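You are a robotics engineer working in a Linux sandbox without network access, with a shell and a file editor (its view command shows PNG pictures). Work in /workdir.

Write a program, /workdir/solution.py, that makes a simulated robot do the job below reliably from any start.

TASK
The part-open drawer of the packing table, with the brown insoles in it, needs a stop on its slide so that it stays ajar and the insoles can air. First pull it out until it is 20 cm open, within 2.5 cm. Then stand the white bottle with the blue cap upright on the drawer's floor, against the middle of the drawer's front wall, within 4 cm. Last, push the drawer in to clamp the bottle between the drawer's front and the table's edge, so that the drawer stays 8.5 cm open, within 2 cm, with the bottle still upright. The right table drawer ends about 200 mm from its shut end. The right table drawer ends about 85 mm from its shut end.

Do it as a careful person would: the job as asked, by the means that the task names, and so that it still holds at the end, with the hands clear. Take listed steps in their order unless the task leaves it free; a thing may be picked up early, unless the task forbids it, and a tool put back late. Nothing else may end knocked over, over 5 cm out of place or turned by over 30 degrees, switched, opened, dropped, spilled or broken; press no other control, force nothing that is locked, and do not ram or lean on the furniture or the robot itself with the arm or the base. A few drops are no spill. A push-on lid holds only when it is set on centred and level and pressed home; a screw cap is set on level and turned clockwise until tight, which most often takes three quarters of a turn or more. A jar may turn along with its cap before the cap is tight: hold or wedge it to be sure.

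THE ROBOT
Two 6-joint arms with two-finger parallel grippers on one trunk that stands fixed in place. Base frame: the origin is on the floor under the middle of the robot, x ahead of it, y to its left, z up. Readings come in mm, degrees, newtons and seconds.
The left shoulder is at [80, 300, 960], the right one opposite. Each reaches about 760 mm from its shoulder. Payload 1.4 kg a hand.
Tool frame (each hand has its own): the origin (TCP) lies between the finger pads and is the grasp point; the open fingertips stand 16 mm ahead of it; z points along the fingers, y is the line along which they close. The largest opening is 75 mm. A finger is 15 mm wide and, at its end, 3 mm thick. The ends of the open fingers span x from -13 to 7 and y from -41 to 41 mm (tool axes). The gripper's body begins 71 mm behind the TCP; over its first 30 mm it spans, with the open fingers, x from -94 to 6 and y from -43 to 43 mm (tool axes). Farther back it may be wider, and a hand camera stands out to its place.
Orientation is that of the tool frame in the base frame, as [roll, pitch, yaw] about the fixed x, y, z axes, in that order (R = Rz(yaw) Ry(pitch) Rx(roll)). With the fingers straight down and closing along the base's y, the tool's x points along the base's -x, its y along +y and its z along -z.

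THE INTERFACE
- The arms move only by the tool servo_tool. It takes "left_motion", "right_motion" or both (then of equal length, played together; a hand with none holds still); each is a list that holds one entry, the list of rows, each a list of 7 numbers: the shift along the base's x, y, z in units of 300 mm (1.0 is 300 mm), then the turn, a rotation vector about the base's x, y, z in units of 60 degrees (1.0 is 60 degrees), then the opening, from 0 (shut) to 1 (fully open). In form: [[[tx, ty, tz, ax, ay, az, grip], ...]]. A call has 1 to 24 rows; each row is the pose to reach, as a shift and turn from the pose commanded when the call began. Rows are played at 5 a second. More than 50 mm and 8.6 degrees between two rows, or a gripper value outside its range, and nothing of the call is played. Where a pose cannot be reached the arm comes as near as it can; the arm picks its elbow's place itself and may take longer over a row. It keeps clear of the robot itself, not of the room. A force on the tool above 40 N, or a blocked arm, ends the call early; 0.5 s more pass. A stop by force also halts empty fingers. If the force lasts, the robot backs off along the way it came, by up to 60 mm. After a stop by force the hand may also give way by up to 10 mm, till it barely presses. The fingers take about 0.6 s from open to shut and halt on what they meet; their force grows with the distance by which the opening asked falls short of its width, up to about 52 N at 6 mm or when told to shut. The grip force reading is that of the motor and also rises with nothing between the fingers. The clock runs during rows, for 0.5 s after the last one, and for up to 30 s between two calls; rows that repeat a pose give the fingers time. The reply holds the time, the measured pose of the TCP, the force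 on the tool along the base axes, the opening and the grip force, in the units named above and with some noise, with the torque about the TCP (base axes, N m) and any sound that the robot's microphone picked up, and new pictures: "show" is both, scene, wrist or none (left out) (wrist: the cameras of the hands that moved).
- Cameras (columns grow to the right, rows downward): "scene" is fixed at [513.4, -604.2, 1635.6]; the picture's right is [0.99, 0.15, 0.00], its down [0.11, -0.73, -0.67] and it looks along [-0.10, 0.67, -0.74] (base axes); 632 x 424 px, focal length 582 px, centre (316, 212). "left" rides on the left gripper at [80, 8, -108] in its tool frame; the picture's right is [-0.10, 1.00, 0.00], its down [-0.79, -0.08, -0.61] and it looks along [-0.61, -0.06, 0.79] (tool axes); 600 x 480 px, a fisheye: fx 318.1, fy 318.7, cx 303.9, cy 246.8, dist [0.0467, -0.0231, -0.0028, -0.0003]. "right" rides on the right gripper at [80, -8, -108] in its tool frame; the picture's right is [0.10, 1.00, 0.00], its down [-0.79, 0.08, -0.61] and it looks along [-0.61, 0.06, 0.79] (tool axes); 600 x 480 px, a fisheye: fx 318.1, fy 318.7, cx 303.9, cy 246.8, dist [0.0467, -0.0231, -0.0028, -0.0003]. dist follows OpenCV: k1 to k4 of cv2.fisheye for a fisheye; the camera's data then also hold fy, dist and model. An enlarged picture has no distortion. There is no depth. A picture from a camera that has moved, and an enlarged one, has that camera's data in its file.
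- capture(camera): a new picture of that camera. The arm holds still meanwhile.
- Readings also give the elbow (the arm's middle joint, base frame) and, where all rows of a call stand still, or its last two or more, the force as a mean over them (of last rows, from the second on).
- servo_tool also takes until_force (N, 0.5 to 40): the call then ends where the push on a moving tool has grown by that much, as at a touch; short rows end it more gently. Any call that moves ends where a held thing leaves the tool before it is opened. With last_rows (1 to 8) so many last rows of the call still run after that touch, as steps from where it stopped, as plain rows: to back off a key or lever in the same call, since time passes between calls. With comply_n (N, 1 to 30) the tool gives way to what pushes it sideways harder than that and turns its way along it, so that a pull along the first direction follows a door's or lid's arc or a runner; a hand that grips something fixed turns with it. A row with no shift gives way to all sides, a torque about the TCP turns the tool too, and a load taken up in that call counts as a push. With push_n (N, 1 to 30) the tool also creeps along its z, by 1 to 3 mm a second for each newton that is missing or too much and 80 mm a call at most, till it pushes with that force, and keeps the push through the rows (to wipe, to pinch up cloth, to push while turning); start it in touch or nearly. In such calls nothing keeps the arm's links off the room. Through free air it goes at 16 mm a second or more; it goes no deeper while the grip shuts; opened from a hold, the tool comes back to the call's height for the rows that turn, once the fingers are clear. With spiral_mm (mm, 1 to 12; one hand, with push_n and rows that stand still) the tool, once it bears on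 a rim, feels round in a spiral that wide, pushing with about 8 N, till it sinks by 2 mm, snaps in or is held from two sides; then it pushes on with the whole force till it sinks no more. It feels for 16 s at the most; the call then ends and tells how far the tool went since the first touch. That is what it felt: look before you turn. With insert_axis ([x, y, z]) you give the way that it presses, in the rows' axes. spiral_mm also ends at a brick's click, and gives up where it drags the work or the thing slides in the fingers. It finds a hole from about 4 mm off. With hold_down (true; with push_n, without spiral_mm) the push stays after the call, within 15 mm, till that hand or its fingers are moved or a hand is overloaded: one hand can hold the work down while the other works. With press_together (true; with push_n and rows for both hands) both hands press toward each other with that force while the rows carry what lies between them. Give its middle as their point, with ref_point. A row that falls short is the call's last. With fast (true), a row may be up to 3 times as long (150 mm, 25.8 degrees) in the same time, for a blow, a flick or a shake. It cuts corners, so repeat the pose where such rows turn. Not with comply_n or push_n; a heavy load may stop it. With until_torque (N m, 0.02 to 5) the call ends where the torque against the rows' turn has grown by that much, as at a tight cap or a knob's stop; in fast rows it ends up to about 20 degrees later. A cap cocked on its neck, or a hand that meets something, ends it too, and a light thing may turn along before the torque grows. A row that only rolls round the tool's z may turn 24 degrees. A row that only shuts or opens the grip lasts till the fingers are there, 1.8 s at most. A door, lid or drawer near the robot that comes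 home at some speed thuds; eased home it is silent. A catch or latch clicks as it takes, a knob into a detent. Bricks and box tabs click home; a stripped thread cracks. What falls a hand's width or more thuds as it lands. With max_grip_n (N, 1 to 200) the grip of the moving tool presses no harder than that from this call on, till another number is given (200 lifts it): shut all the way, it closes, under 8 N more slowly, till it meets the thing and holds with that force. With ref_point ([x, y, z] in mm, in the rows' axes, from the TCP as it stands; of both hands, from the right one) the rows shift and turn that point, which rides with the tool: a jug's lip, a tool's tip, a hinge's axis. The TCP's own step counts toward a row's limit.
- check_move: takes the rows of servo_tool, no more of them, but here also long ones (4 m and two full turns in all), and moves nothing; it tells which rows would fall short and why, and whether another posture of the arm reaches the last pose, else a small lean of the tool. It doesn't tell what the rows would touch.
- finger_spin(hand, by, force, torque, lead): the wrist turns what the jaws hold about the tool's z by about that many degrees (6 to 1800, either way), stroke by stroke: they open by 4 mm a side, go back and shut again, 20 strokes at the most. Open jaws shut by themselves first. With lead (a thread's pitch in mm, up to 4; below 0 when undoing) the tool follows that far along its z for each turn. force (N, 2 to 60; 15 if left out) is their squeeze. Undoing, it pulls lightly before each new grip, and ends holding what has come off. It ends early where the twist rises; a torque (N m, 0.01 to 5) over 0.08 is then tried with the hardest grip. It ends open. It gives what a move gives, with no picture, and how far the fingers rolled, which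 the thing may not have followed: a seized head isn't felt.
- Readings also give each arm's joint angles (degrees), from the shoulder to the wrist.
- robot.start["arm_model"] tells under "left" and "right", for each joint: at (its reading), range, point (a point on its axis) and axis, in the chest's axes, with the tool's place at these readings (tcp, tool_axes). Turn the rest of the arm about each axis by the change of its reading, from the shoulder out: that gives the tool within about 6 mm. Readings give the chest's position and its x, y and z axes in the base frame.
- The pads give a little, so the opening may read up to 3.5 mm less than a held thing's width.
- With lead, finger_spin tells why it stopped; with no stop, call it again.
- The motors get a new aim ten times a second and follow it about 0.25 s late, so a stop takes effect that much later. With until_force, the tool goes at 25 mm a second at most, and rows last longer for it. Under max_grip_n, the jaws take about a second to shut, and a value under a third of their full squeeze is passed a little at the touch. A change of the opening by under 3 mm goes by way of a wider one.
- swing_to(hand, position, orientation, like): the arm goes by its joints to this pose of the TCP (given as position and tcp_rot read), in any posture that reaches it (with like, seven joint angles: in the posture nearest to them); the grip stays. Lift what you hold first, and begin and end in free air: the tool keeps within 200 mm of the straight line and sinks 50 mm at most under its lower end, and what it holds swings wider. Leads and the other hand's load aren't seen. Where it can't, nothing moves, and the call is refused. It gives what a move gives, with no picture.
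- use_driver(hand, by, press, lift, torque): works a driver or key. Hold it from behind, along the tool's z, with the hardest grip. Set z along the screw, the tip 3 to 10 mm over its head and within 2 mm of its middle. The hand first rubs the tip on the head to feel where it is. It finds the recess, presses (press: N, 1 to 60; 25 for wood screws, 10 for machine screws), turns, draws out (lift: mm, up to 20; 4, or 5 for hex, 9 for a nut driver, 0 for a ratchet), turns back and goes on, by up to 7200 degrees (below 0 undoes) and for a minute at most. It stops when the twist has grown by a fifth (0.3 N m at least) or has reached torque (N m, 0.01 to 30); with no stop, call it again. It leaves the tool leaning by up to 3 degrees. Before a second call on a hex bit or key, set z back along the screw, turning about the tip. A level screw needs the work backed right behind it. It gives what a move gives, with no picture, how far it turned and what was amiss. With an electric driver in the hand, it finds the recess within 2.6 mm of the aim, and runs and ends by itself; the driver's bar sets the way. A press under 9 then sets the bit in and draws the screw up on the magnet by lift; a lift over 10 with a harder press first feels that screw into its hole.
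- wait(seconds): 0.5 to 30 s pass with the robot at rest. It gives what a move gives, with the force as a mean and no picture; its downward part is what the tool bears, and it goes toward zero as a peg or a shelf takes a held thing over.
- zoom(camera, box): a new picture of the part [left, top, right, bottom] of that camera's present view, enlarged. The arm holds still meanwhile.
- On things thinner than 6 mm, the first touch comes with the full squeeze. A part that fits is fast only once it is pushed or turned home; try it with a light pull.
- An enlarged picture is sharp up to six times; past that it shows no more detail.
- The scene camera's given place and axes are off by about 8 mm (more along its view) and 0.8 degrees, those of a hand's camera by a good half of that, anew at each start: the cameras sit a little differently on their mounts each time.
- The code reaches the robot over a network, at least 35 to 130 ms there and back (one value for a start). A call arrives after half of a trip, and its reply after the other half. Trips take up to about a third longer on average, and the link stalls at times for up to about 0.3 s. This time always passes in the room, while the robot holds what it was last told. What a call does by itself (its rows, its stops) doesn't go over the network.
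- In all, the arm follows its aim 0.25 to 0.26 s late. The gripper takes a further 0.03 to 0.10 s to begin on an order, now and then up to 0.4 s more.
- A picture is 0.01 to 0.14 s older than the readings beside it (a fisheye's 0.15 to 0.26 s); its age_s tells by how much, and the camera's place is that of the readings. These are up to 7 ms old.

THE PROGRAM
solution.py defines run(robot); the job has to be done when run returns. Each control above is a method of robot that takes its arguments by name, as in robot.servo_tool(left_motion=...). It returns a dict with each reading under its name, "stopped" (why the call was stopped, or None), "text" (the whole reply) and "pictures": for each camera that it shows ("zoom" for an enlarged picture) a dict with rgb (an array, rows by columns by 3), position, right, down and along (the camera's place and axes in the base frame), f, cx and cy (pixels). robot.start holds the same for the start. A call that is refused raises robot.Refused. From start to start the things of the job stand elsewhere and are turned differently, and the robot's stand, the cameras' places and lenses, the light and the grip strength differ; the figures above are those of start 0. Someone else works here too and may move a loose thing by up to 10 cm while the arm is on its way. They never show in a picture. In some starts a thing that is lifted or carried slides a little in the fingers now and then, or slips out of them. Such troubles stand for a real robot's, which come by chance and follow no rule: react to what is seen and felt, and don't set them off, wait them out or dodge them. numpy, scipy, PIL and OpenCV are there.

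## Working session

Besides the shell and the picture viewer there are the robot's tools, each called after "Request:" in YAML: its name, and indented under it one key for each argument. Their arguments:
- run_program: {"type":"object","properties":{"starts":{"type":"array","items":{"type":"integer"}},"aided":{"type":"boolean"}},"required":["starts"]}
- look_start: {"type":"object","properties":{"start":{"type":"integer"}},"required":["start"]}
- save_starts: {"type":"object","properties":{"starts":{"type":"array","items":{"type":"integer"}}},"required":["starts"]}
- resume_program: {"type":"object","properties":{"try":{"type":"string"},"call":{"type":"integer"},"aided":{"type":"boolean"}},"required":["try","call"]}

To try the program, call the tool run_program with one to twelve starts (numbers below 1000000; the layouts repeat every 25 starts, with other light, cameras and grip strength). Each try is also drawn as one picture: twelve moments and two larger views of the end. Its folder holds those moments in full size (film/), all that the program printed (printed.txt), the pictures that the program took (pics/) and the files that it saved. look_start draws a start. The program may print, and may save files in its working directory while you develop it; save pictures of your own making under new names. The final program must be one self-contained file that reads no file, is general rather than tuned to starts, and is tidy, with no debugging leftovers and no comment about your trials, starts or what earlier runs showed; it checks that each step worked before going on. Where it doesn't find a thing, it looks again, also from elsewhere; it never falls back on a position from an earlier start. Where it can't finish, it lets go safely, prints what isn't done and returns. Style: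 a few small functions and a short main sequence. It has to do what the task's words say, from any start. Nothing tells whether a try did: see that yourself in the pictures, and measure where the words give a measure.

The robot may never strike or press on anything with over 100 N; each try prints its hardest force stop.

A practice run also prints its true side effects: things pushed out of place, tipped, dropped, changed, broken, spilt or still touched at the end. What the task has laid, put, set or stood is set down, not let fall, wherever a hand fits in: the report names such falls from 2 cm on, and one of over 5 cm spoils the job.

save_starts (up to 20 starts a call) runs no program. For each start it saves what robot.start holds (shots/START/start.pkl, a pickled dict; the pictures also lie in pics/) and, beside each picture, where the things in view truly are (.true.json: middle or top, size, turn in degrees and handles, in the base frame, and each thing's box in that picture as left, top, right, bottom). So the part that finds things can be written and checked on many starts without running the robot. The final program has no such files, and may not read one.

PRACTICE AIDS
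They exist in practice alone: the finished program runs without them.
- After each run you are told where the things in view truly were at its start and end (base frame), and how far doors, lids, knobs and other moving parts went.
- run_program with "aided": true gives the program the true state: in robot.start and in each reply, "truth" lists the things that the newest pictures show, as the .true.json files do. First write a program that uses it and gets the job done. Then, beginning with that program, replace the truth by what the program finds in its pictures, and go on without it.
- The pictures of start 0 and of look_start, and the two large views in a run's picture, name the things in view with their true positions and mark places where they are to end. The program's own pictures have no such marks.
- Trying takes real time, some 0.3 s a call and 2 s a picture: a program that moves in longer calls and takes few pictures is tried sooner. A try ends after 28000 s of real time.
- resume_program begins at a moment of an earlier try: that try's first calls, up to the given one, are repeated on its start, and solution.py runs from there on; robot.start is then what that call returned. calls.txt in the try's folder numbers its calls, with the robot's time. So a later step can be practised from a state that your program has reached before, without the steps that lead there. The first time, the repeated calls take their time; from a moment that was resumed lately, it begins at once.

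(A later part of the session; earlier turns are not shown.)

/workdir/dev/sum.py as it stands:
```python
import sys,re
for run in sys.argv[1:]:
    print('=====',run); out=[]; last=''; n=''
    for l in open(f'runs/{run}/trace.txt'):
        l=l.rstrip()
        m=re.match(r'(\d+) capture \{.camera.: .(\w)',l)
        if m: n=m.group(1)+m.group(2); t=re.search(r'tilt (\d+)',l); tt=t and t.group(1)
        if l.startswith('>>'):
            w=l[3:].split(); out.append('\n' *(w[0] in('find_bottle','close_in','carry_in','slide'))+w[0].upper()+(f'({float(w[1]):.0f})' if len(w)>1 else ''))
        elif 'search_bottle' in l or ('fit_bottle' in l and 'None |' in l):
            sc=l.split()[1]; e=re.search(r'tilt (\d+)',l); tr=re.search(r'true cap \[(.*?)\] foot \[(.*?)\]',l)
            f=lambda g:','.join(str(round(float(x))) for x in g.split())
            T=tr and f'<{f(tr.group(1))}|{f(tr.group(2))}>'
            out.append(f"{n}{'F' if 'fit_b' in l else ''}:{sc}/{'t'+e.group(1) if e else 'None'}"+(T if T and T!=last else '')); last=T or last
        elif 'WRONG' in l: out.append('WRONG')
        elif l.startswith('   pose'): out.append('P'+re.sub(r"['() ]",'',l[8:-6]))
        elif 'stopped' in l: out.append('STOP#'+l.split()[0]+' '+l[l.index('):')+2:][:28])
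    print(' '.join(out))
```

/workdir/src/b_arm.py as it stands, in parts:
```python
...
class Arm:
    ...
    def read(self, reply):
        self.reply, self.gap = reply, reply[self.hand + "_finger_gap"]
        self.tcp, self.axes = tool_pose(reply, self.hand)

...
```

```bash
cd /workdir && cat src/c_job.py
```

```text
# The job

PULLED, CLAMPED, WIDE_OPEN = 200.0, 85.0, 300.0
GRIP_HEIGHT = 150.0  # the bottle is taken by its cap, which stands out above the drawer's walls
TIPPED = 15.0  # a bottle that leans more than this does not stand
GRASPS = np.array([pointing(yaw, dip) for yaw in range(0, 360, 10) for dip in range(-30, 211, 10)])


class Unfinished(Exception):
    """A step of the job has not worked."""


def require(done, reason):
    if not done:
        raise Unfinished(reason)


class Bench:
    """The two arms and the drawer."""

    def __init__(self, robot):
        self.robot, self.drawer = robot, None
        self.arms = [Arm(robot, "right"), Arm(robot, "left")]

    def scene(self):
        return View(self.robot.capture(camera="scene")["pictures"]["scene"])

    def other(self, arm):
        return self.arms[arm is self.arms[0]]

    def park(self):
        for arm in self.arms:
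            arm.park()

    def peer(self, arm):
        """A picture along the inside of the front wall."""
        arm.opening = 1.0
        arm.travel(self.drawer.point([45, arm.side * 170, 205]), pointing(self.drawer.pose[3] - arm.side * 90, 58))
        return arm.look()

    def views(self):
        """Pictures of the drawer and the table from one place after another."""
        self.park()
        yield self.scene()
        for arm in self.arms:
            yield self.peer(arm)
            arm.travel(self.drawer.point([self.drawer.edge - 130, arm.side * 130, 330]), pointing(-arm.side * 25, 40))
            yield arm.look()
            arm.park()


def find_drawer(bench):
    """Find the drawer in the scene picture and confirm it, or else find it, with the hands' cameras."""
    bench.park()
    for attempt in range(1, 4):
        bench.drawer, confirmed = search_drawer(bench.scene()), False
        for arm in bench.arms:
            seen = fit_drawer(arm.look(), bench.drawer) if bench.drawer else search_drawer(arm.look())
            if seen:
                bench.drawer, confirmed = seen, True
            else:
                arm.misses += 1
        if confirmed:
            return
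        for arm in bench.arms:
            arm.move(arm.home[0] + attempt * np.array([-30, 50 * arm.side, 0]))
    raise Unfinished("the drawer was not found")


def sight_bottle(bench, view, last=None):
    """The bottle anywhere in the view or, with its cap hidden, where it was last seen; else None."""
    drawer = fit_drawer(view, bench.drawer)
    bottle = search_bottle(view, drawer) if drawer else search_bottle(view, bench.drawer, slack=40)
    if drawer and last and not bottle:
        return fit_bottle(view, drawer, np.r_[drawer.point(last.drawer.local(last.cap)), last.axis], 8)
    return bottle


def find_bottle(bench):
    """The first clear sighting of the bottle, else the best one, else None."""
    sightings = []
    for view in bench.views():
        sightings += filter(None, [sight_bottle(bench, view)])
        if sightings and sightings[-1].score > CLEAR_SUPPORT:
            break
    return max(sightings, key=lambda bottle: bottle.score, default=None)


def rate_poses(arm, drawer, options, cost, route, gap):
    """Add to the cost of each choice of tool axes where the route is cramped or hard for the arm."""
    room = np.min([clearance(drawer, tcp, options, gap) for tcp in route], axis=0)
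    cost = cost - 4 * np.minimum(room, 15) - 6 * np.minimum(room, 3)
    cost[(room < -8) | (cost > 150)] = np.inf
    for tcp, most in ((route[-1], np.inf), (route[0], 60), (route[-1] + 80 * UP, 60)):
        left = np.isfinite(cost)
        if left.any():
            cost[left] += np.minimum(arm.strain(np.broadcast_to(tcp, (len(cost), 3))[left], options[left]), most)
    return cost


def slide(bench, opening, press=0):
    """Slide the drawer by its handle to an opening, pressing so far on, until it is seen there."""
    ends = np.array([bench.drawer.point(HANDLE), bench.drawer.opened_to(opening - press).point(HANDLE)])
    arm = min(bench.arms, key=lambda arm: arm.reluctance(ends[0]))
    leans = [bench.drawer.axes @ turn([0, -19, 0]) @ pointing(-arm.side * 90, dip) for dip in (73, 83, 63, 93, 53)]
    axes = min(leans, key=lambda axes: arm.strain(ends, np.array([axes, axes])).sum())
    bench.park()
    arm.opening = 0.55
    arm.travel(ends[0] - 130 * axes[:, 2], axes)
    for attempt in range(4):
        seen = fit_drawer(arm.look(), bench.drawer) or bench.drawer
        if seen is not bench.drawer and abs(seen.opening - opening) < 8:
            bench.drawer = bench.drawer.opened_to(seen.opening)
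            return arm.park()
        way = seen.inward * (seen.opening - opening + press)
        arm.move(seen.point(HANDLE), axes, pace=20)
        arm.grip(0)
        begin = arm.tcp
        if 7 < arm.gap < 18:
            arm.move(begin + way, pace=10, tries=2 if press else 3)
            bench.drawer = bench.drawer.opened_to(seen.opening - (arm.tcp - begin) @ seen.inward)
            arm.shift(-12 * unit(way))
        arm.grip(0.55)
        arm.move(arm.tcp - 130 * axes[:, 2], axes, tries=2)
    arm.misses += 1
    raise Unfinished(f"the drawer could not be slid to {opening:.0f} mm")


def pinch(bottle, axes, back=0):
    """Where the tool has the cap in the middle of its pads, or so far back from there."""
    off_shoulder = 3 * bottle.axis * (bottle.tilt > TIPPED)
    return bottle.cap + off_shoulder + 3.5 * axes[..., 0] - back * axes[..., 2]


def jaw_opening(bottle):
    return 0.62 if bottle.tilt > TIPPED else 1.0


def plan_grasp(arms, bottle, near=None):
    """The arm and the tool axes, if wanted near given ones, that take the cap best, or twice None."""
    drawer, options = bottle.drawer, upon(bottle.axis if bottle.tilt > TIPPED else UP) @ GRASPS
    options = options[(options[:, 2, 2] < 0.05) & (np.abs(options[:, 2, 1]) < 0.6)]
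    if near is not None:
        options = options[np.argsort(np.linalg.norm(turn_between(near, options), axis=1))[:40]]
    route = [pinch(bottle, options, back) for back in (100, 60, 30, 0)]
    marks = drawer.local(bottle.cap - np.outer([0, 50, 100], bottle.axis))
    eyes = drawer.local(route[1] + options @ CAMERA)[:, None]
    hidden = 1 - drawer.in_sight(eyes, marks).mean(1) * (bottle.tilt > TIPPED)
    costs = []
    for arm in arms:
        wish = pointing(arm.heading(bottle.cap), 30 + 0.6 * bottle.tilt + 12 * min(arm.misses, 2))[:, 2]
        cost = angle_between(wish, options[..., 2]) + 60 * hidden
        cost = rate_poses(arm, drawer, options, cost, route, 75 * jaw_opening(bottle))
        costs.append(cost + arm.reluctance(bottle.cap))
    arm, option = np.unravel_index(np.argmin(costs), np.shape(costs))
    return (arms[arm], options[option]) if np.isfinite(np.min(costs)) else (None, None)


def close_in(bench, arm, axes, bottle):
    """Bring the open fingers round the cap, looking on the way. Gives the bottle as last seen, or None."""
    arm.opening = jaw_opening(bottle)
    arm.travel(np.maximum(pinch(bottle, axes, 120), [-np.inf, -np.inf, TRAVEL_HEIGHT]), axes)
    bottle = sight_bottle(bench, arm.look(), bottle)
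    axes = bottle and plan_grasp([arm], bottle, axes)[1]
    if axes is None:
        return None
    arm.opening = jaw_opening(bottle)
    for back in (100, 45, 0) if bottle.tilt < TIPPED else (100, 60):
        if not arm.move(pinch(bottle, axes, back), axes, pace=20, within=3):
            return None
        seen = fit_bottle(arm.look(), bottle.drawer, np.r_[bottle.cap, bottle.axis])
        if seen is None and bottle.tilt > TIPPED:
            continue
        if seen is None or np.linalg.norm(seen.cap - bottle.cap) > 30:
            return None
        bottle = seen
    return bottle if arm.move(pinch(bottle, axes), axes, pace=15, within=2, tries=4) else None


def felt_drawer(bench, arm, bottle):
    """The drawer at the height that the arm at the cap reads for it, and whether the bottle is on the table."""
    tilt = np.radians(bottle.tilt * (bottle.tilt > TIPPED))
    surface = arm.tcp[2] - GRIP_HEIGHT * np.cos(tilt) - RADIUS * np.sin(tilt)
    on_table = surface > bench.drawer.origin[2] + TABLE_TOP / 2
    return Drawer([*bench.drawer.origin[:2], surface - TABLE_TOP * on_table, *bench.drawer.pose[3:]]), on_table


def raise_upright(arm, drawer, bottle, on_table):
    """Raise a tipped bottle by its cap, held so lightly that it swings round and comes to hang."""
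    arm.grip(0, force=5)
    x, y, _ = drawer.local((bottle.foot + bottle.cap) / 2)
    place = [max(x, drawer.edge + 30), y, TABLE_TOP] if on_table else [85, np.clip(y, -130, 130), 0]
    begin, end, axes = arm.tcp, drawer.point(place) + (GRIP_HEIGHT + 30) * UP, arm.axes
    rotation = turn_between(axes, pointing(arm.heading(end), 45))
    for part in (0.25, 0.45, 0.65, 0.85, 1):
        if arm.holds():
            shares = [1 - np.cos(part * np.pi / 2)] * 2 + [np.sin(part * np.pi / 2)]
            arm.move(begin + (end - begin) * shares, turn(rotation * part ** 4) @ axes, pace=12, within=10, tries=2)


def carry_in(arm, drawer, on_table):
    """Take the bottle to hang over the drawer's floor, clear of the walls and never higher than it has to be."""
    route = drawer.point([[70, 0, GRIP_HEIGHT + 45], [45, 0, GRIP_HEIGHT + 25], [RADIUS, 0, GRIP_HEIGHT]])
    options = turn(np.outer(range(-60, 61, 5), UP)) @ arm.axes
    askew = angle_between(options[..., 1], pointing(arm.heading(route[-1]), 0)[:, 1])
    costs = rate_poses(arm, drawer, options, askew, route, arm.gap)
    axes = options[np.argmin(costs)] if np.isfinite(costs.min()) else arm.axes
    x, y, _ = drawer.local(arm.tcp)
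    lift, off_edge = TABLE_TOP + 30 if on_table else 35, [drawer.edge - RADIUS - 40, np.clip(y, -150, 150)]
    feet = [[x, y, lift], *[[*off_edge, lift], [*off_edge, 45]] * int(on_table), [70, 0, 45]]
    for foot, held_as in zip(drawer.point(feet), [arm.axes, axes, axes, axes]):
        if arm.holds():
            arm.move(foot + GRIP_HEIGHT * UP, held_as, pace=20, within=10, tries=2)


def line_up(bench, arm, drawer):
    """Steer the hanging bottle upright to the front wall by the other hand's camera. Gives its foot's height.

    The last look is taken short of the wall, before the bottle's shadow merges with its outline.
    """
    first = bench.peer(bench.other(arm))
    seen = fit_drawer(first, bench.drawer) or bench.drawer
    offset = seen.origin - drawer.origin + (CAP_HEIGHT - GRIP_HEIGHT) * UP
    for step, (x, height, sway) in enumerate(((58, 36, 0.18), (46, 27, 0.06), (RADIUS + 2, 16, 0.04))):
        view = bench.other(arm).look() if step else first
        view.place, view.axes = first.place, first.axes
        guess = np.r_[arm.tcp + offset, UP]
        bottle = fit_bottle(view, seen, guess, 8, sway) or Bottle(guess, seen)
        offset = (offset + bottle.cap - arm.tcp) / 2
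        way = [x - seen.local(bottle.cap)[0], -drawer.local(arm.tcp)[1], height - seen.local(bottle.foot)[2]]
        if arm.holds():
            arm.move(arm.tcp + drawer.axes @ way, upon(bottle.axis).T @ arm.axes, pace=8, within=3, tries=2)
    return seen.local(arm.tcp + offset)[2] - CAP_HEIGHT


def lower(arm, height):
    """Go down in ever shorter steps until the floor takes the bottle, so that the hand no longer follows."""
    floor, stalled = arm.tcp[2] - height, False
    for _ in range(16):
        above = arm.tcp[2] - floor
        step = np.clip(above / 2, 2.5, 10)
        if above < -15 or not arm.holds() or not arm.shift(-step * UP, pace=4):
            return
        followed = (floor + above - arm.tcp[2]) / step
        if followed < 0.4 and above < 8 or followed < 0.2 and stalled:
            return
        stalled = followed < 0.2


def let_go(arm):
    """Open the fingers, draw them off the cap and park."""
    arm.grip(0.9)
    arm.move(arm.tcp - 30 * arm.axes[:, 2] + 50 * UP, pace=20, tries=1)
    arm.park()


def move_bottle(bench, arm, axes, bottle):
    """Take the bottle and set it down by the front wall."""
    bench.park()
    bottle = close_in(bench, arm, axes, bottle)
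    arm.misses += bottle is None
    require(bottle, "the hand did not get to the bottle")
    drawer, on_table = felt_drawer(bench, arm, bottle)
    if bottle.tilt > TIPPED:
        raise_upright(arm, drawer, bottle, on_table)
    arm.grip(0, force=18 if bottle.tilt > TIPPED else 200)
    carry_in(arm, drawer, on_table)
    if arm.holds():
        lower(arm, line_up(bench, arm, drawer))
    require(arm.holds(), "the bottle did not stay in the hand")
    let_go(arm)


def in_place(bottle):
    x, y, z = bottle.drawer.local(bottle.foot)
    return bottle.tilt < 10 and x < RADIUS + 20 and abs(y) < 28 and abs(z) < 15


def stands(bench, view):
    """Whether the view shows the bottle standing against the middle of the front wall."""
    drawer = fit_drawer(view, bench.drawer)
    bottle = drawer and fit_bottle(view, drawer, np.r_[drawer.point([RADIUS + 5, 0, CAP_HEIGHT]), UP], 8)
    return bool(bottle) and in_place(bottle)


def pull_out(bench):
    """Find the drawer and pull it out to take the bottle."""
    find_drawer(bench)
    if abs(bench.drawer.opening - PULLED) > 15:
        slide(bench, PULLED)


def stand_bottle(bench):
    """Take the bottle from wherever it is and stand it against the middle of the front wall."""
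    bottle = find_bottle(bench)
    if bottle and in_place(bottle):
        return
    arm, axes = plan_grasp(bench.arms, bottle) if bottle else (None, None)
    if arm:
        move_bottle(bench, arm, axes, bottle)
        require(stands(bench, bench.other(arm).look()), "the bottle is not seen standing at the front wall")
    else:
        require(bench.drawer.opening < WIDE_OPEN - 30, "the bottle is out of sight or out of reach")
        slide(bench, WIDE_OPEN)  # the table top may cover it
        stand_bottle(bench)


def clamp(bench):
    """Push the drawer in against the bottle."""
    slide(bench, CLAMPED, press=10)
    require(any(stands(bench, view) for view in bench.views()), "the bottle is not seen upright in the gap")


def clear_hands(bench):
    """Set down and let go of whatever is held, and park."""
    for arm in bench.arms:
        if arm.holds():
            lower(arm, arm.tcp[2] - GRIP_HEIGHT - FLOOR_HEIGHT)
        if arm.opening == 0:
            let_go(arm)
    bench.park()


def run(robot):
    bench = Bench(robot)
    for attempt in range(10):
        try:
            pull_out(bench)
            stand_bottle(bench)
            clamp(bench)
            return
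        except (Unfinished, robot.Refused) as error:
            reason = error
        finally:
            clear_hands(bench)
    print("Not done: the drawer is not clamped on the upright bottle, as", reason)
```

```bash
cd /workdir && cat dev/s.sh; cat dev/slips.py; ls runs/039_start4202; head -c 7000 runs/039_start4202/trace.txt
```

```text
#!/bin/bash
python dev/sum.py "$@" | sed 's/PLAN_GRASP //g; s/FIND_BOTTLE //; s/,y_z,-\?0.0,/,/g; s/yaw,//g; s/SLIDE(200) //; s/,dip,/d/g; s/,room,/r/g; s/,y_z,/y/g; s/ the held thing left the too/lost/; s/CLOSE_IN/CI/; s/RAISE_UPRIGHT/RAISE/; s/CARRY_IN LINE_UP/CARRY/; s/ LET_GO//; s/STANDS //' | grep -v '^ *$' | cut -c1-${W:-220} | awk -v M=${M:-12} '/=====/{n=0} {n++} n==1||(n>3&&n<=M+3)'
import re,glob,numpy as np
for p in sorted(glob.glob('runs/*/trace.txt')):
    L=open(p).read().split('\n'); run=p.split('/')[1]; prev={}; step=''; drop=any('DROP' in l for l in L)
    for i,l in enumerate(L):
        if l.startswith('>>'): step=l.split()[1]
        m=re.match(r'(\d+) ([LR]) t ([\d.]+) (\d+) d \[(.*?)\] \[.*?\] -> \[(.*?)\].* gap ([\d.]+) ([\d.]+) ?(.*)',l)
        if not m: continue
        h=m[2]; g=float(m[7]); f=float(m[8])
        if h in prev and 27<prev[h][0]<34 and prev[h][1]>1.5 and g<22:
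            nxt=next((x for x in L[i:] if 'capture' in x and 'B[' in x),'')
            was=[x for x in L[:i] if 'capture' in x and 'B[' in x]
            print(run,'D' if drop else ' ',m[1],h,step,'rows',m[4],'d',np.array(m[5].replace(',',' ').split(),float).round(),'at',m[6],'F0',prev[h][1],'gap',g,re.sub(r'stopped in | \(.*','',m[9]),'|',re.search(r'B\[.*?tilt \d+',was[0])[0][:20] if was else '','->',nxt and re.search(r'B\[.*?tilt \d+',nxt)[0])
        prev[h]=(g,f)
calls.txt
film
film.png
fits.pkl
log.pkl
pics
printed.txt
solution.py
trace.txt
1 capture {'camera': 'scene'} B[661.0, 36.0, 919.0] tilt 0 cap[661.0, 36.0, 993.0] open 140.0
   drawer 0.46 [480.4  70.6 702.6   0.1 139.9] err [-2.6 -9.4 -1.4  0.1 -0.1] fix [ 0.2 -0.2 -0.1] 0.6 s
2 capture {'camera': 'right'} B[661.0, 36.0, 919.0] tilt 0 cap[661.0, 36.0, 993.0] open 140.0
   drawer 0.32 [481.1  81.4 701.4   0.  136.8] err [-1.9  1.4 -2.6  0.  -3.2] fix [ 0.  -2.2  3.4] 0.9 s
3 capture {'camera': 'left'} B[661.0, 36.0, 919.0] tilt 0 cap[661.0, 36.0, 993.0] open 140.0
   drawer 0.44 [482.1  78.1 701.6   0.1 138.7] err [-0.9 -1.9 -2.4  0.1 -1.3] fix [ 3.1 -0.1 -4. ] 0.9 s
>> slide 200.0
4 L t 7.9 14 d [  -7.2 -186.8   18.8] [  1.5 -27.7 -91.3] -> [389.9, 117.5, 902.3] [160.9, 15.7, 84.9] F [2.1, -1.6, 0.3] gap 40.9 0.0 
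5 L t 9.1 3 d [  0.7  -1.5 -43.1] [-0.4 -0.6 -0.3] -> [392.8, 114.5, 867.5] [159.1, 16.6, 84.1] F [0.4, 0.0, 0.5] gap 40.9 0.0 
6 L t 10.1 2 d [-2.2  1.5 -8.3] [ 0.7  1.  -0. ] -> [390.7, 115.9, 857.5] [160.3, 16.0, 84.2] F [-0.3, 0.6, 2.0] gap 40.9 0.0 
7 capture {'camera': 'left'} B[661.0, 36.0, 919.0] tilt 0 cap[661.0, 36.0, 993.0] open 140.0
   drawer 0.4 [477.1  80.3 700.1   0.1 140.1] err [-5.9  0.3 -3.9  0.1  0.1] fix [ 3.5 -3.  -2.5] 0.9 s
8 L t 13.2 8 d [  35.4  -35.7 -117.4] [-0.1 -0.1  0.2] -> [422.6, 81.5, 738.2] [161.0, 15.8, 84.1] F [-2.5, 1.4, 2.2] gap 40.9 0.1 
9 L t 14.2 2 d [ 3.5 -1.3  1.9] [-0.3 -0.7  0.5] -> [426.0, 79.7, 738.9] [160.1, 16.2, 84.6] F [-1.4, 1.4, 1.3] gap 40.9 0.1 
10 L t 15.9 5 d [0. 0. 0.] [0. 0. 0.] -> [429.7, 78.7, 740.5] [159.4, 16.9, 86.3] F [-2.0, -0.1, -0.4] gap 11.9 50.9 
11 L t 17.9 7 d [-59.9  -0.1   0. ] [0. 0. 0.] -> [380.6, 77.7, 739.5] [157.2, 17.3, 86.1] F [5.7, -1.9, -0.4] gap 11.9 51.3 
12 L t 19.1 3 d [-10.8   0.9   1. ] [0. 0. 0.] -> [371.2, 77.8, 739.7] [157.2, 17.3, 86.1] F [5.9, -1.7, -0.1] gap 11.9 50.6 
13 L t 20.0 2 d [12.  0.  0.] [0. 0. 0.] -> [372.1, 78.9, 739.5] [158.1, 17.4, 86.4] F [-2.2, 0.8, 1.0] gap 11.9 51.3 
14 L t 21.8 5 d [0. 0. 0.] [0. 0. 0.] -> [368.4, 82.0, 737.8] [159.4, 16.3, 85.4] F [-1.1, 0.7, -0.5] gap 40.9 0.0 
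15 L t 23.4 5 d [-40.5  38.  117.5] [ 0.3  0.7 -1.2] -> [328.9, 115.6, 855.7] [160.2, 16.2, 83.8] F [2.0, -1.2, -0.6] gap 40.9 0.1 
16 L t 24.3 2 d [-1.   4.4 -0.4] [ 0.2 -0.   0.6] -> [327.7, 120.4, 855.0] [160.2, 15.8, 83.9] F [2.2, -3.8, -0.5] gap 40.9 0.2 
17 capture {'camera': 'left'} B[661.0, 36.0, 919.0] tilt 0 cap[661.0, 36.0, 993.0] open 197.5
   drawer 0.42 [419.4  80.1 698.8   0.1 198.2] err [-5.6  0.1 -5.2  0.1  0.7] fix [ 3.4 -3.1 -2.6] 0.9 s
18 L t 26.4 3 d [ 0.  0. 49.] [0. 0. 0.] -> [324.7, 123.6, 898.5] [160.8, 15.4, 84.0] F [-1.1, 0.2, -2.3] gap 40.9 0.0 
19 L t 29.8 14 d [ 73.1 179.2 -13.3] [-1.5 26.8 92. ] -> [400.1, 301.8, 891.2] [179.0, 0.6, 179.9] F [-4.4, -0.5, -0.2] gap 40.9 0.1 
20 L t 30.8 2 d [-2.3  1.  -6. ] [-0.6  0.4  0.2] -> [400.1, 302.4, 888.5] [179.6, 0.5, -179.7] F [-2.0, 0.4, 0.6] gap 40.9 0.1 
>> find_bottle
21 capture {'camera': 'scene'} B[661.0, 36.0, 919.0] tilt 0 cap[661.0, 36.0, 993.0] open 197.5
   drawer 0.42 [419.9  70.7 700.5   0.1 197.7] err [-5.1 -9.3 -3.5  0.1  0.2] fix [ 0.2  0.  -0.1] 0.6 s
   search_bottle 0.44 cap [236.4 -42.5 290.5] foot [236.  -43.2 137.5] tilt 0 | true cap [236. -44. 289.] foot [236. -44. 136.] abs err [-4.7 -7.5 -2. ] 1.4 s
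>> plan_grasp
   pose ('left', 'yaw', -20, 'dip', 20, 'y_z', 0.0, 'room', 102) 1.1 s
>> close_in
22 L t 36.7 11 d [ 149.1 -234.9  140.3] [-12.3 -68.7 -18. ] -> [547.2, 70.3, 1024.2] [-177.4, 69.1, 162.2] F [-2.6, 1.9, -0.7] gap 74.9 0.1 
23 L t 37.7 2 d [ 2.  -2.8  4.6] [ 0.6 -1.1  0.2] -> [548.1, 67.6, 1026.0] [179.1, 69.8, 159.3] F [-1.9, 1.6, -1.1] gap 74.9 0.1 
24 capture {'camera': 'left'} B[661.0, 36.0, 919.0] tilt 0 cap[661.0, 36.0, 993.0] open 197.5
   drawer 0.16 None err None fix [ 3.4 -1.   0. ] 0.8 s
   search_bottle 0.4 cap [235.3 -46.6 290.6] foot [231.8 -57.9 138.1] tilt 4 | true cap [236. -44. 289.] foot [236. -44. 136.] abs err [-3.1 -4.2 -0.8] 4.0 s
>> plan_grasp
   pose ('left', 'yaw', -20, 'dip', 20, 'y_z', 0.0, 'room', 103) 0.1 s
25 L t 43.9 3 d [20.4 -3.3 -2.8] [-0.4 -0.1 -0.1] -> [568.4, 60.8, 1027.7] [179.9, 70.8, 159.7] F [-4.0, 2.4, -0.6] gap 74.9 0.0 
26 L t 44.8 2 d [ 0.1  3.5 -4.5] [0.2 0.8 0.2] -> [569.2, 62.6, 1027.4] [179.8, 70.7, 159.9] F [-2.0, 1.0, 0.2] gap 74.9 0.1 
27 L t 45.8 2 d [-0.7  1.7 -4.2] [ 0.2  0.7 -0.1] -> [570.1, 64.9, 1026.1] [-180.0, 70.4, 160.1] F [-1.0, 0.2, 1.3] gap 74.9 0.1 
28 capture {'camera': 'left'} B[661.0, 36.0, 919.0] tilt 0 cap[661.0, 36.0, 993.0] open 197.5
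   fit_bottle 0.4 cap [237.  -43.  290.6] foot [231.3 -53.4 138. ] tilt 4 | true cap [236. -44. 289.] foot [236. -44. 136.] abs err [-1.4 -0.6 -0.8] 1.6 s
29 L t 48.8 4 d [ 48.7 -14.6 -21.8] [ 0.1  0.4 -0.1] -> [616.6, 50.8, 1001.4] [-179.4, 69.9, 160.9] F [-5.4, 2.0, -1.5] gap 74.9 0.0 
30 L t 49.8 2 d [ 2.2 -0.5  2.9] [ 0.2 -0.2 -0.3] -> [618.1, 50.5, 1003.6] [179.4, 69.6, 159.4] F [-6.0, 2.0, -0.6] gap 74.9 0.0 
31 capture {'camera': 'left'} B[661.0, 36.0, 919.0] tilt 0 cap[661.0, 36.0, 993.0] open 197.5
   fit_bottle 0.41 cap [238.5 -40.1 291.3] foot [232.  -50.2 138.8] tilt 4 | true cap [236. -44. 289.] foot [236. -44. 136.] abs err [ 0.1  2.2 -0.1] 1.6 s
32 L t 52.7 4 d [ 41.9 -11.9 -14. ] [-0.3 -0.3  0. ] -> [661.4, 36.9, 991.4] [180.0, 69.8, 159.7] F [-0.3, -0.5, 1.0] gap 74.9 0.0 
33 capture {'camera': 'left'} B[661.0, 36.0, 919.0] tilt 0 cap[661.0, 36.0, 993.0] open 197.5
   fit_bottle 0.38 cap [240.1 -36.9 291.5] foot [233.7 -48.  139.1] tilt 5 | true cap [236. -44. 289.] foot [236. -44. 136.] abs err [1.7 5.5 0.2] 1.6 s
34 L t 55.4 2 d [ 0.2  5.  -1.5] [-0.1 -0.2  0.3] -> [662.3, 41.4, 987.4] [179.5, 69.7, 159.5] F [2.6, -2.1, 1.5] gap 74.9 0.0 
35 L t 56.3 2 d [-0.7  0.5  2.5] [-0.3 -0.2  0. ] -> [662.5, 42.7, 986.4] [179.7, 69.7, 159.7] F [2.6, -1.5, 0.5] gap 74.9 0.1 
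36 L t 57.3 2 d [-0.9 -0.8  3.5] [-0.2 -0.2  0. ] -> [661.8, 42.5, 985.3] [-179.8, 69.5, 160.2] F [4.5, -2.1, -0.1] gap 74.9 0.1 
37 L t 58.2 2 d [-0.2 -0.6  4.6] [-0.1 -0.5 -0. ] -> [662.1, 42.2, 985.8] [-179.8, 69.8, 160.2] F [4.6, -3.4, 0.0] gap 74.9 0.0 
38 L t 60.2 5 d [0. 0. 0.] [0. 0. 0.] -> [662.5, 40.7, 988.0] [-179.5, 70.2, 160.2] F [0.7, 0.0, 0.4] gap 30.4 50.3 
>> carry_in
39 L t 61.4 3 d [ 0.  -0.  27.8] [0. 0. 0.] -> [655.2, 44.1, 989.2] [179.7, 65.8, 159.5] F [-1.6, 0.9, -2.4] gap 30.4 50.8 
40 L t 62.6 3 d [ 7.3 -3.4 26.6] [-1.8 -4.  -0. ] -> [661.5, 41.7, 1004.5] [-179.6, 68.4, 160.1] F [-2.2, 0.2, -5.1] gap 30.4 50.8 
41 L t 65.0 8 d [-133.1   -1.2   11.3] [-0.7 -1.7 -5. ] -> [534.8, 39.3, 1051.8] [-178.7, 75.6, 156.2] F [-1.0, 0.5, -0.3] gap 0.0 39.3 stopped in row 8 (left hand): the held thing left the tool; the commanded pose is now the measured one
>> let_go
42 L t 67.0 5 d [0. 0. 0.] [0. 0. 0.] -> [534.7, 39.2, 1051.8] [-178.7, 75.6, 156.2] F [-1.0, -0.3, -0.8] gap 67.5 0.0 
43 L t 68.5 5 d [-26.3  12.3  57.5] [0. 0. 0.] -> [511.4, 50.2, 1101.6] [-179.3, 75.0, 155.5] F [0.7, -0.3, -1.2] gap 67.5 0.1 
44 L t 71.5 12 d [-113.6  252.6 -21
```

```bash
cd /workdir && python dev/slips.py 2>&1 | tail -40; cat mk.sh; cat dev/check.py
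```

```text
016_start15   124 R carry_in rows 2 d [ 9. 10. 13.] at 446.7, 35.6, 910.4 F0 54.2 gap 0.0  | B[616.0, -17.0, 919. -> B[441.0, 50.0, 783.0] tilt 0
016_start15   189 L carry_in rows 3 d [ 8. -8. 24.] at 420.1, 18.9, 899.1 F0 54.3 gap 1.4  | B[616.0, -17.0, 919. -> 
017_start4 D 90 R swing_upright rows 5 d [ 0. 31.  8.] at 517.3, 1.1, 893.9 F0 4.8 gap 12.6 row 5 | B[661.0, -30.0, 919. -> B[513.0, -9.0, 783.0] tilt 0
017_start4 D 129 R carry_in rows 4 d [-21.  34.  10.] at 504.1, 33.8, 927.2 F0 59.2 gap 0.0 row 4 | B[661.0, -30.0, 919. -> B[504.0, 18.0, 783.0] tilt 0
017_start6 D 120 R carry_in rows 10 d [  0.   0. 164.] at 484.8, -119.0, 875.0 F0 57.1 gap 0.0 row 10 | B[666.0, -31.0, 919. -> B[487.0, -57.0, 732.0] tilt 90
017_start6 D 159 R carry_in rows 10 d [  0.   0. 162.] at 483.6, -126.9, 861.3 F0 55.2 gap 0.0 row 10 | B[666.0, -31.0, 919. -> B[474.0, -61.0, 732.0] tilt 90
020_start42 D 57 R swing_upright rows 5 d [ 3. 30. 19.] at 509.0, -94.8, 878.6 F0 5.3 gap 14.8 row 5 | B[660.0, -42.0, 919. -> B[529.0, -84.0, 783.0] tilt 0
020_start5 D 36 L plan_grasp rows 3 d [ 5. -2. 33.] at 692.7, 12.2, 1071.2 F0 52.0 gap 0.0  | B[694.0, 12.0, 919.0 -> B[694.0, 29.0, 919.0] tilt 0
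021_start6 D 34 R plan_grasp rows 3 d [ 1.  0. 32.] at 663.3, -35.9, 1035.0 F0 57.4 gap 0.0  | B[666.0, -31.0, 919. -> B[661.0, -34.0, 919.0] tilt 0
021_start6 D 59 R carry_in rows 11 d [-167.   68.   16.] at 549.6, 11.8, 1052.5 F0 57.2 gap 0.0 row 9 | B[666.0, -31.0, 919. -> B[615.0, -21.0, 919.0] tilt 0
024_start36 D 67 L raise_upright rows 5 d [0. 0. 0.] at 513.6, -12.0, 887.8 F0 4.4 gap 0.0 row 2 | B[645.0, -5.0, 919.0 -> B[517.0, -13.0, 783.0] tilt 0
024_start6 D 34 R plan_grasp rows 9 d [-129.   52.   21.] at 585.7, -3.8, 1061.8 F0 57.1 gap 0.0 row 7 | B[666.0, -31.0, 919. -> B[660.0, -38.0, 919.0] tilt 0
025_start48   51 L carry_in rows 14 d [-249.   52.   18.] at 554.0, 58.8, 1066.2 F0 52.9 gap 0.0 row 10 | B[699.0, 29.0, 919.0 -> B[530.0, 14.0, 732.0] tilt 90
027_start414   40 L carry_in rows 10 d [-168.   51.   19.] at 551.1, 61.5, 1054.1 F0 57.2 gap 0.0 row 8 | B[660.0, 27.0, 919.0 -> B[624.0, 52.0, 919.0] tilt 0
027_start516   37 R carry_in rows 10 d [-160.   48.   33.] at 547.5, 31.0, 1080.5 F0 54.0 gap 0.0 row 10 | B[708.0, -18.0, 919. -> B[582.0, 39.0, 783.0] tilt 0
028_start2 D 108 L carry_in rows 3 d [17. -9. 31.] at 494.5, 64.3, 889.4 F0 50.9 gap 10.1  | B[661.0, 36.0, 919.0 -> B[510.0, 69.0, 783.0] tilt 0
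029_start2   36 L carry_in rows 10 d [-170.   39.   18.] at 555.2, 65.5, 1048.3 F0 51.4 gap 0.0 row 8 | B[661.0, 36.0, 919.0 -> B[626.0, 60.0, 919.0] tilt 0
029_start21   41 R carry_in rows 11 d [-171.   75.   27.] at 538.1, -34.7, 1049.9 F0 51.2 gap 0.0 row 10 | B[656.0, -88.0, 919. -> B[492.0, -63.0, 770.0] tilt 55
029_start42   38 R carry_in rows 3 d [ 6.  3. 28.] at 665.1, -37.1, 1026.9 F0 60.1 gap 0.0  | B[660.0, -42.0, 919. -> B[652.0, -41.0, 919.0] tilt 0
032_start4202   36 L carry_in rows 10 d [-174.   36.   16.] at 502.9, 73.9, 1052.2 F0 50.7 gap 0.0 row 10 | B[661.0, 36.0, 919.0 -> B[478.0, 62.0, 773.0] tilt 50
039_start21   36 R carry_in rows 8 d [-131.   -3.   10.] at 544.9, -97.6, 1030.4 F0 51.4 gap 0.0 row 8 | B[656.0, -88.0, 919. -> B[612.0, -99.0, 919.0] tilt 0
039_start4202   41 L carry_in rows 8 d [-133.   -1.   11.] at 534.8, 39.3, 1051.8 F0 50.8 gap 0.0 row 8 | B[661.0, 36.0, 919.0 -> B[493.0, 40.0, 771.0] tilt 54
#!/bin/bash
cat src/a_vision.py src/b_arm.py src/c_job.py dev/hook.py dev/watch.py "$@" > solution.py
_search=search_bottle
def search_bottle(view,drawer,slack=15):
    r=_search(view,drawer,slack); D,B=_true()
    if r and B and not (np.linalg.norm(r.cap-B.cap)<45 and r.axis@B.axis>.94): say('   WRONG')
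    return r
```

```bash
cd /workdir && cat src/a_vision.py src/b_arm.py src/c_job.py > solution.py && cp solution.py keep/clean4.py && python -c "import ast,sys;ast.parse(open('solution.py').read())" && python -m pyflakes solution.py 2>&1 | head; awk 'length>120' solution.py | wc -l; grep -n "truth\|open(\|pickle\|print" solution.py; wc -l solution.py
```

```text
python3.13: No module named pyflakes
0
366:    printed, rounded = above == below, np.abs(above - below) < 1
367:    shown = np.select([BOTTLE_FLANKS, printed, rounded],
905:    print("Not done: the drawer is not clamped on the upright bottle, as", reason)
905 solution.py
```

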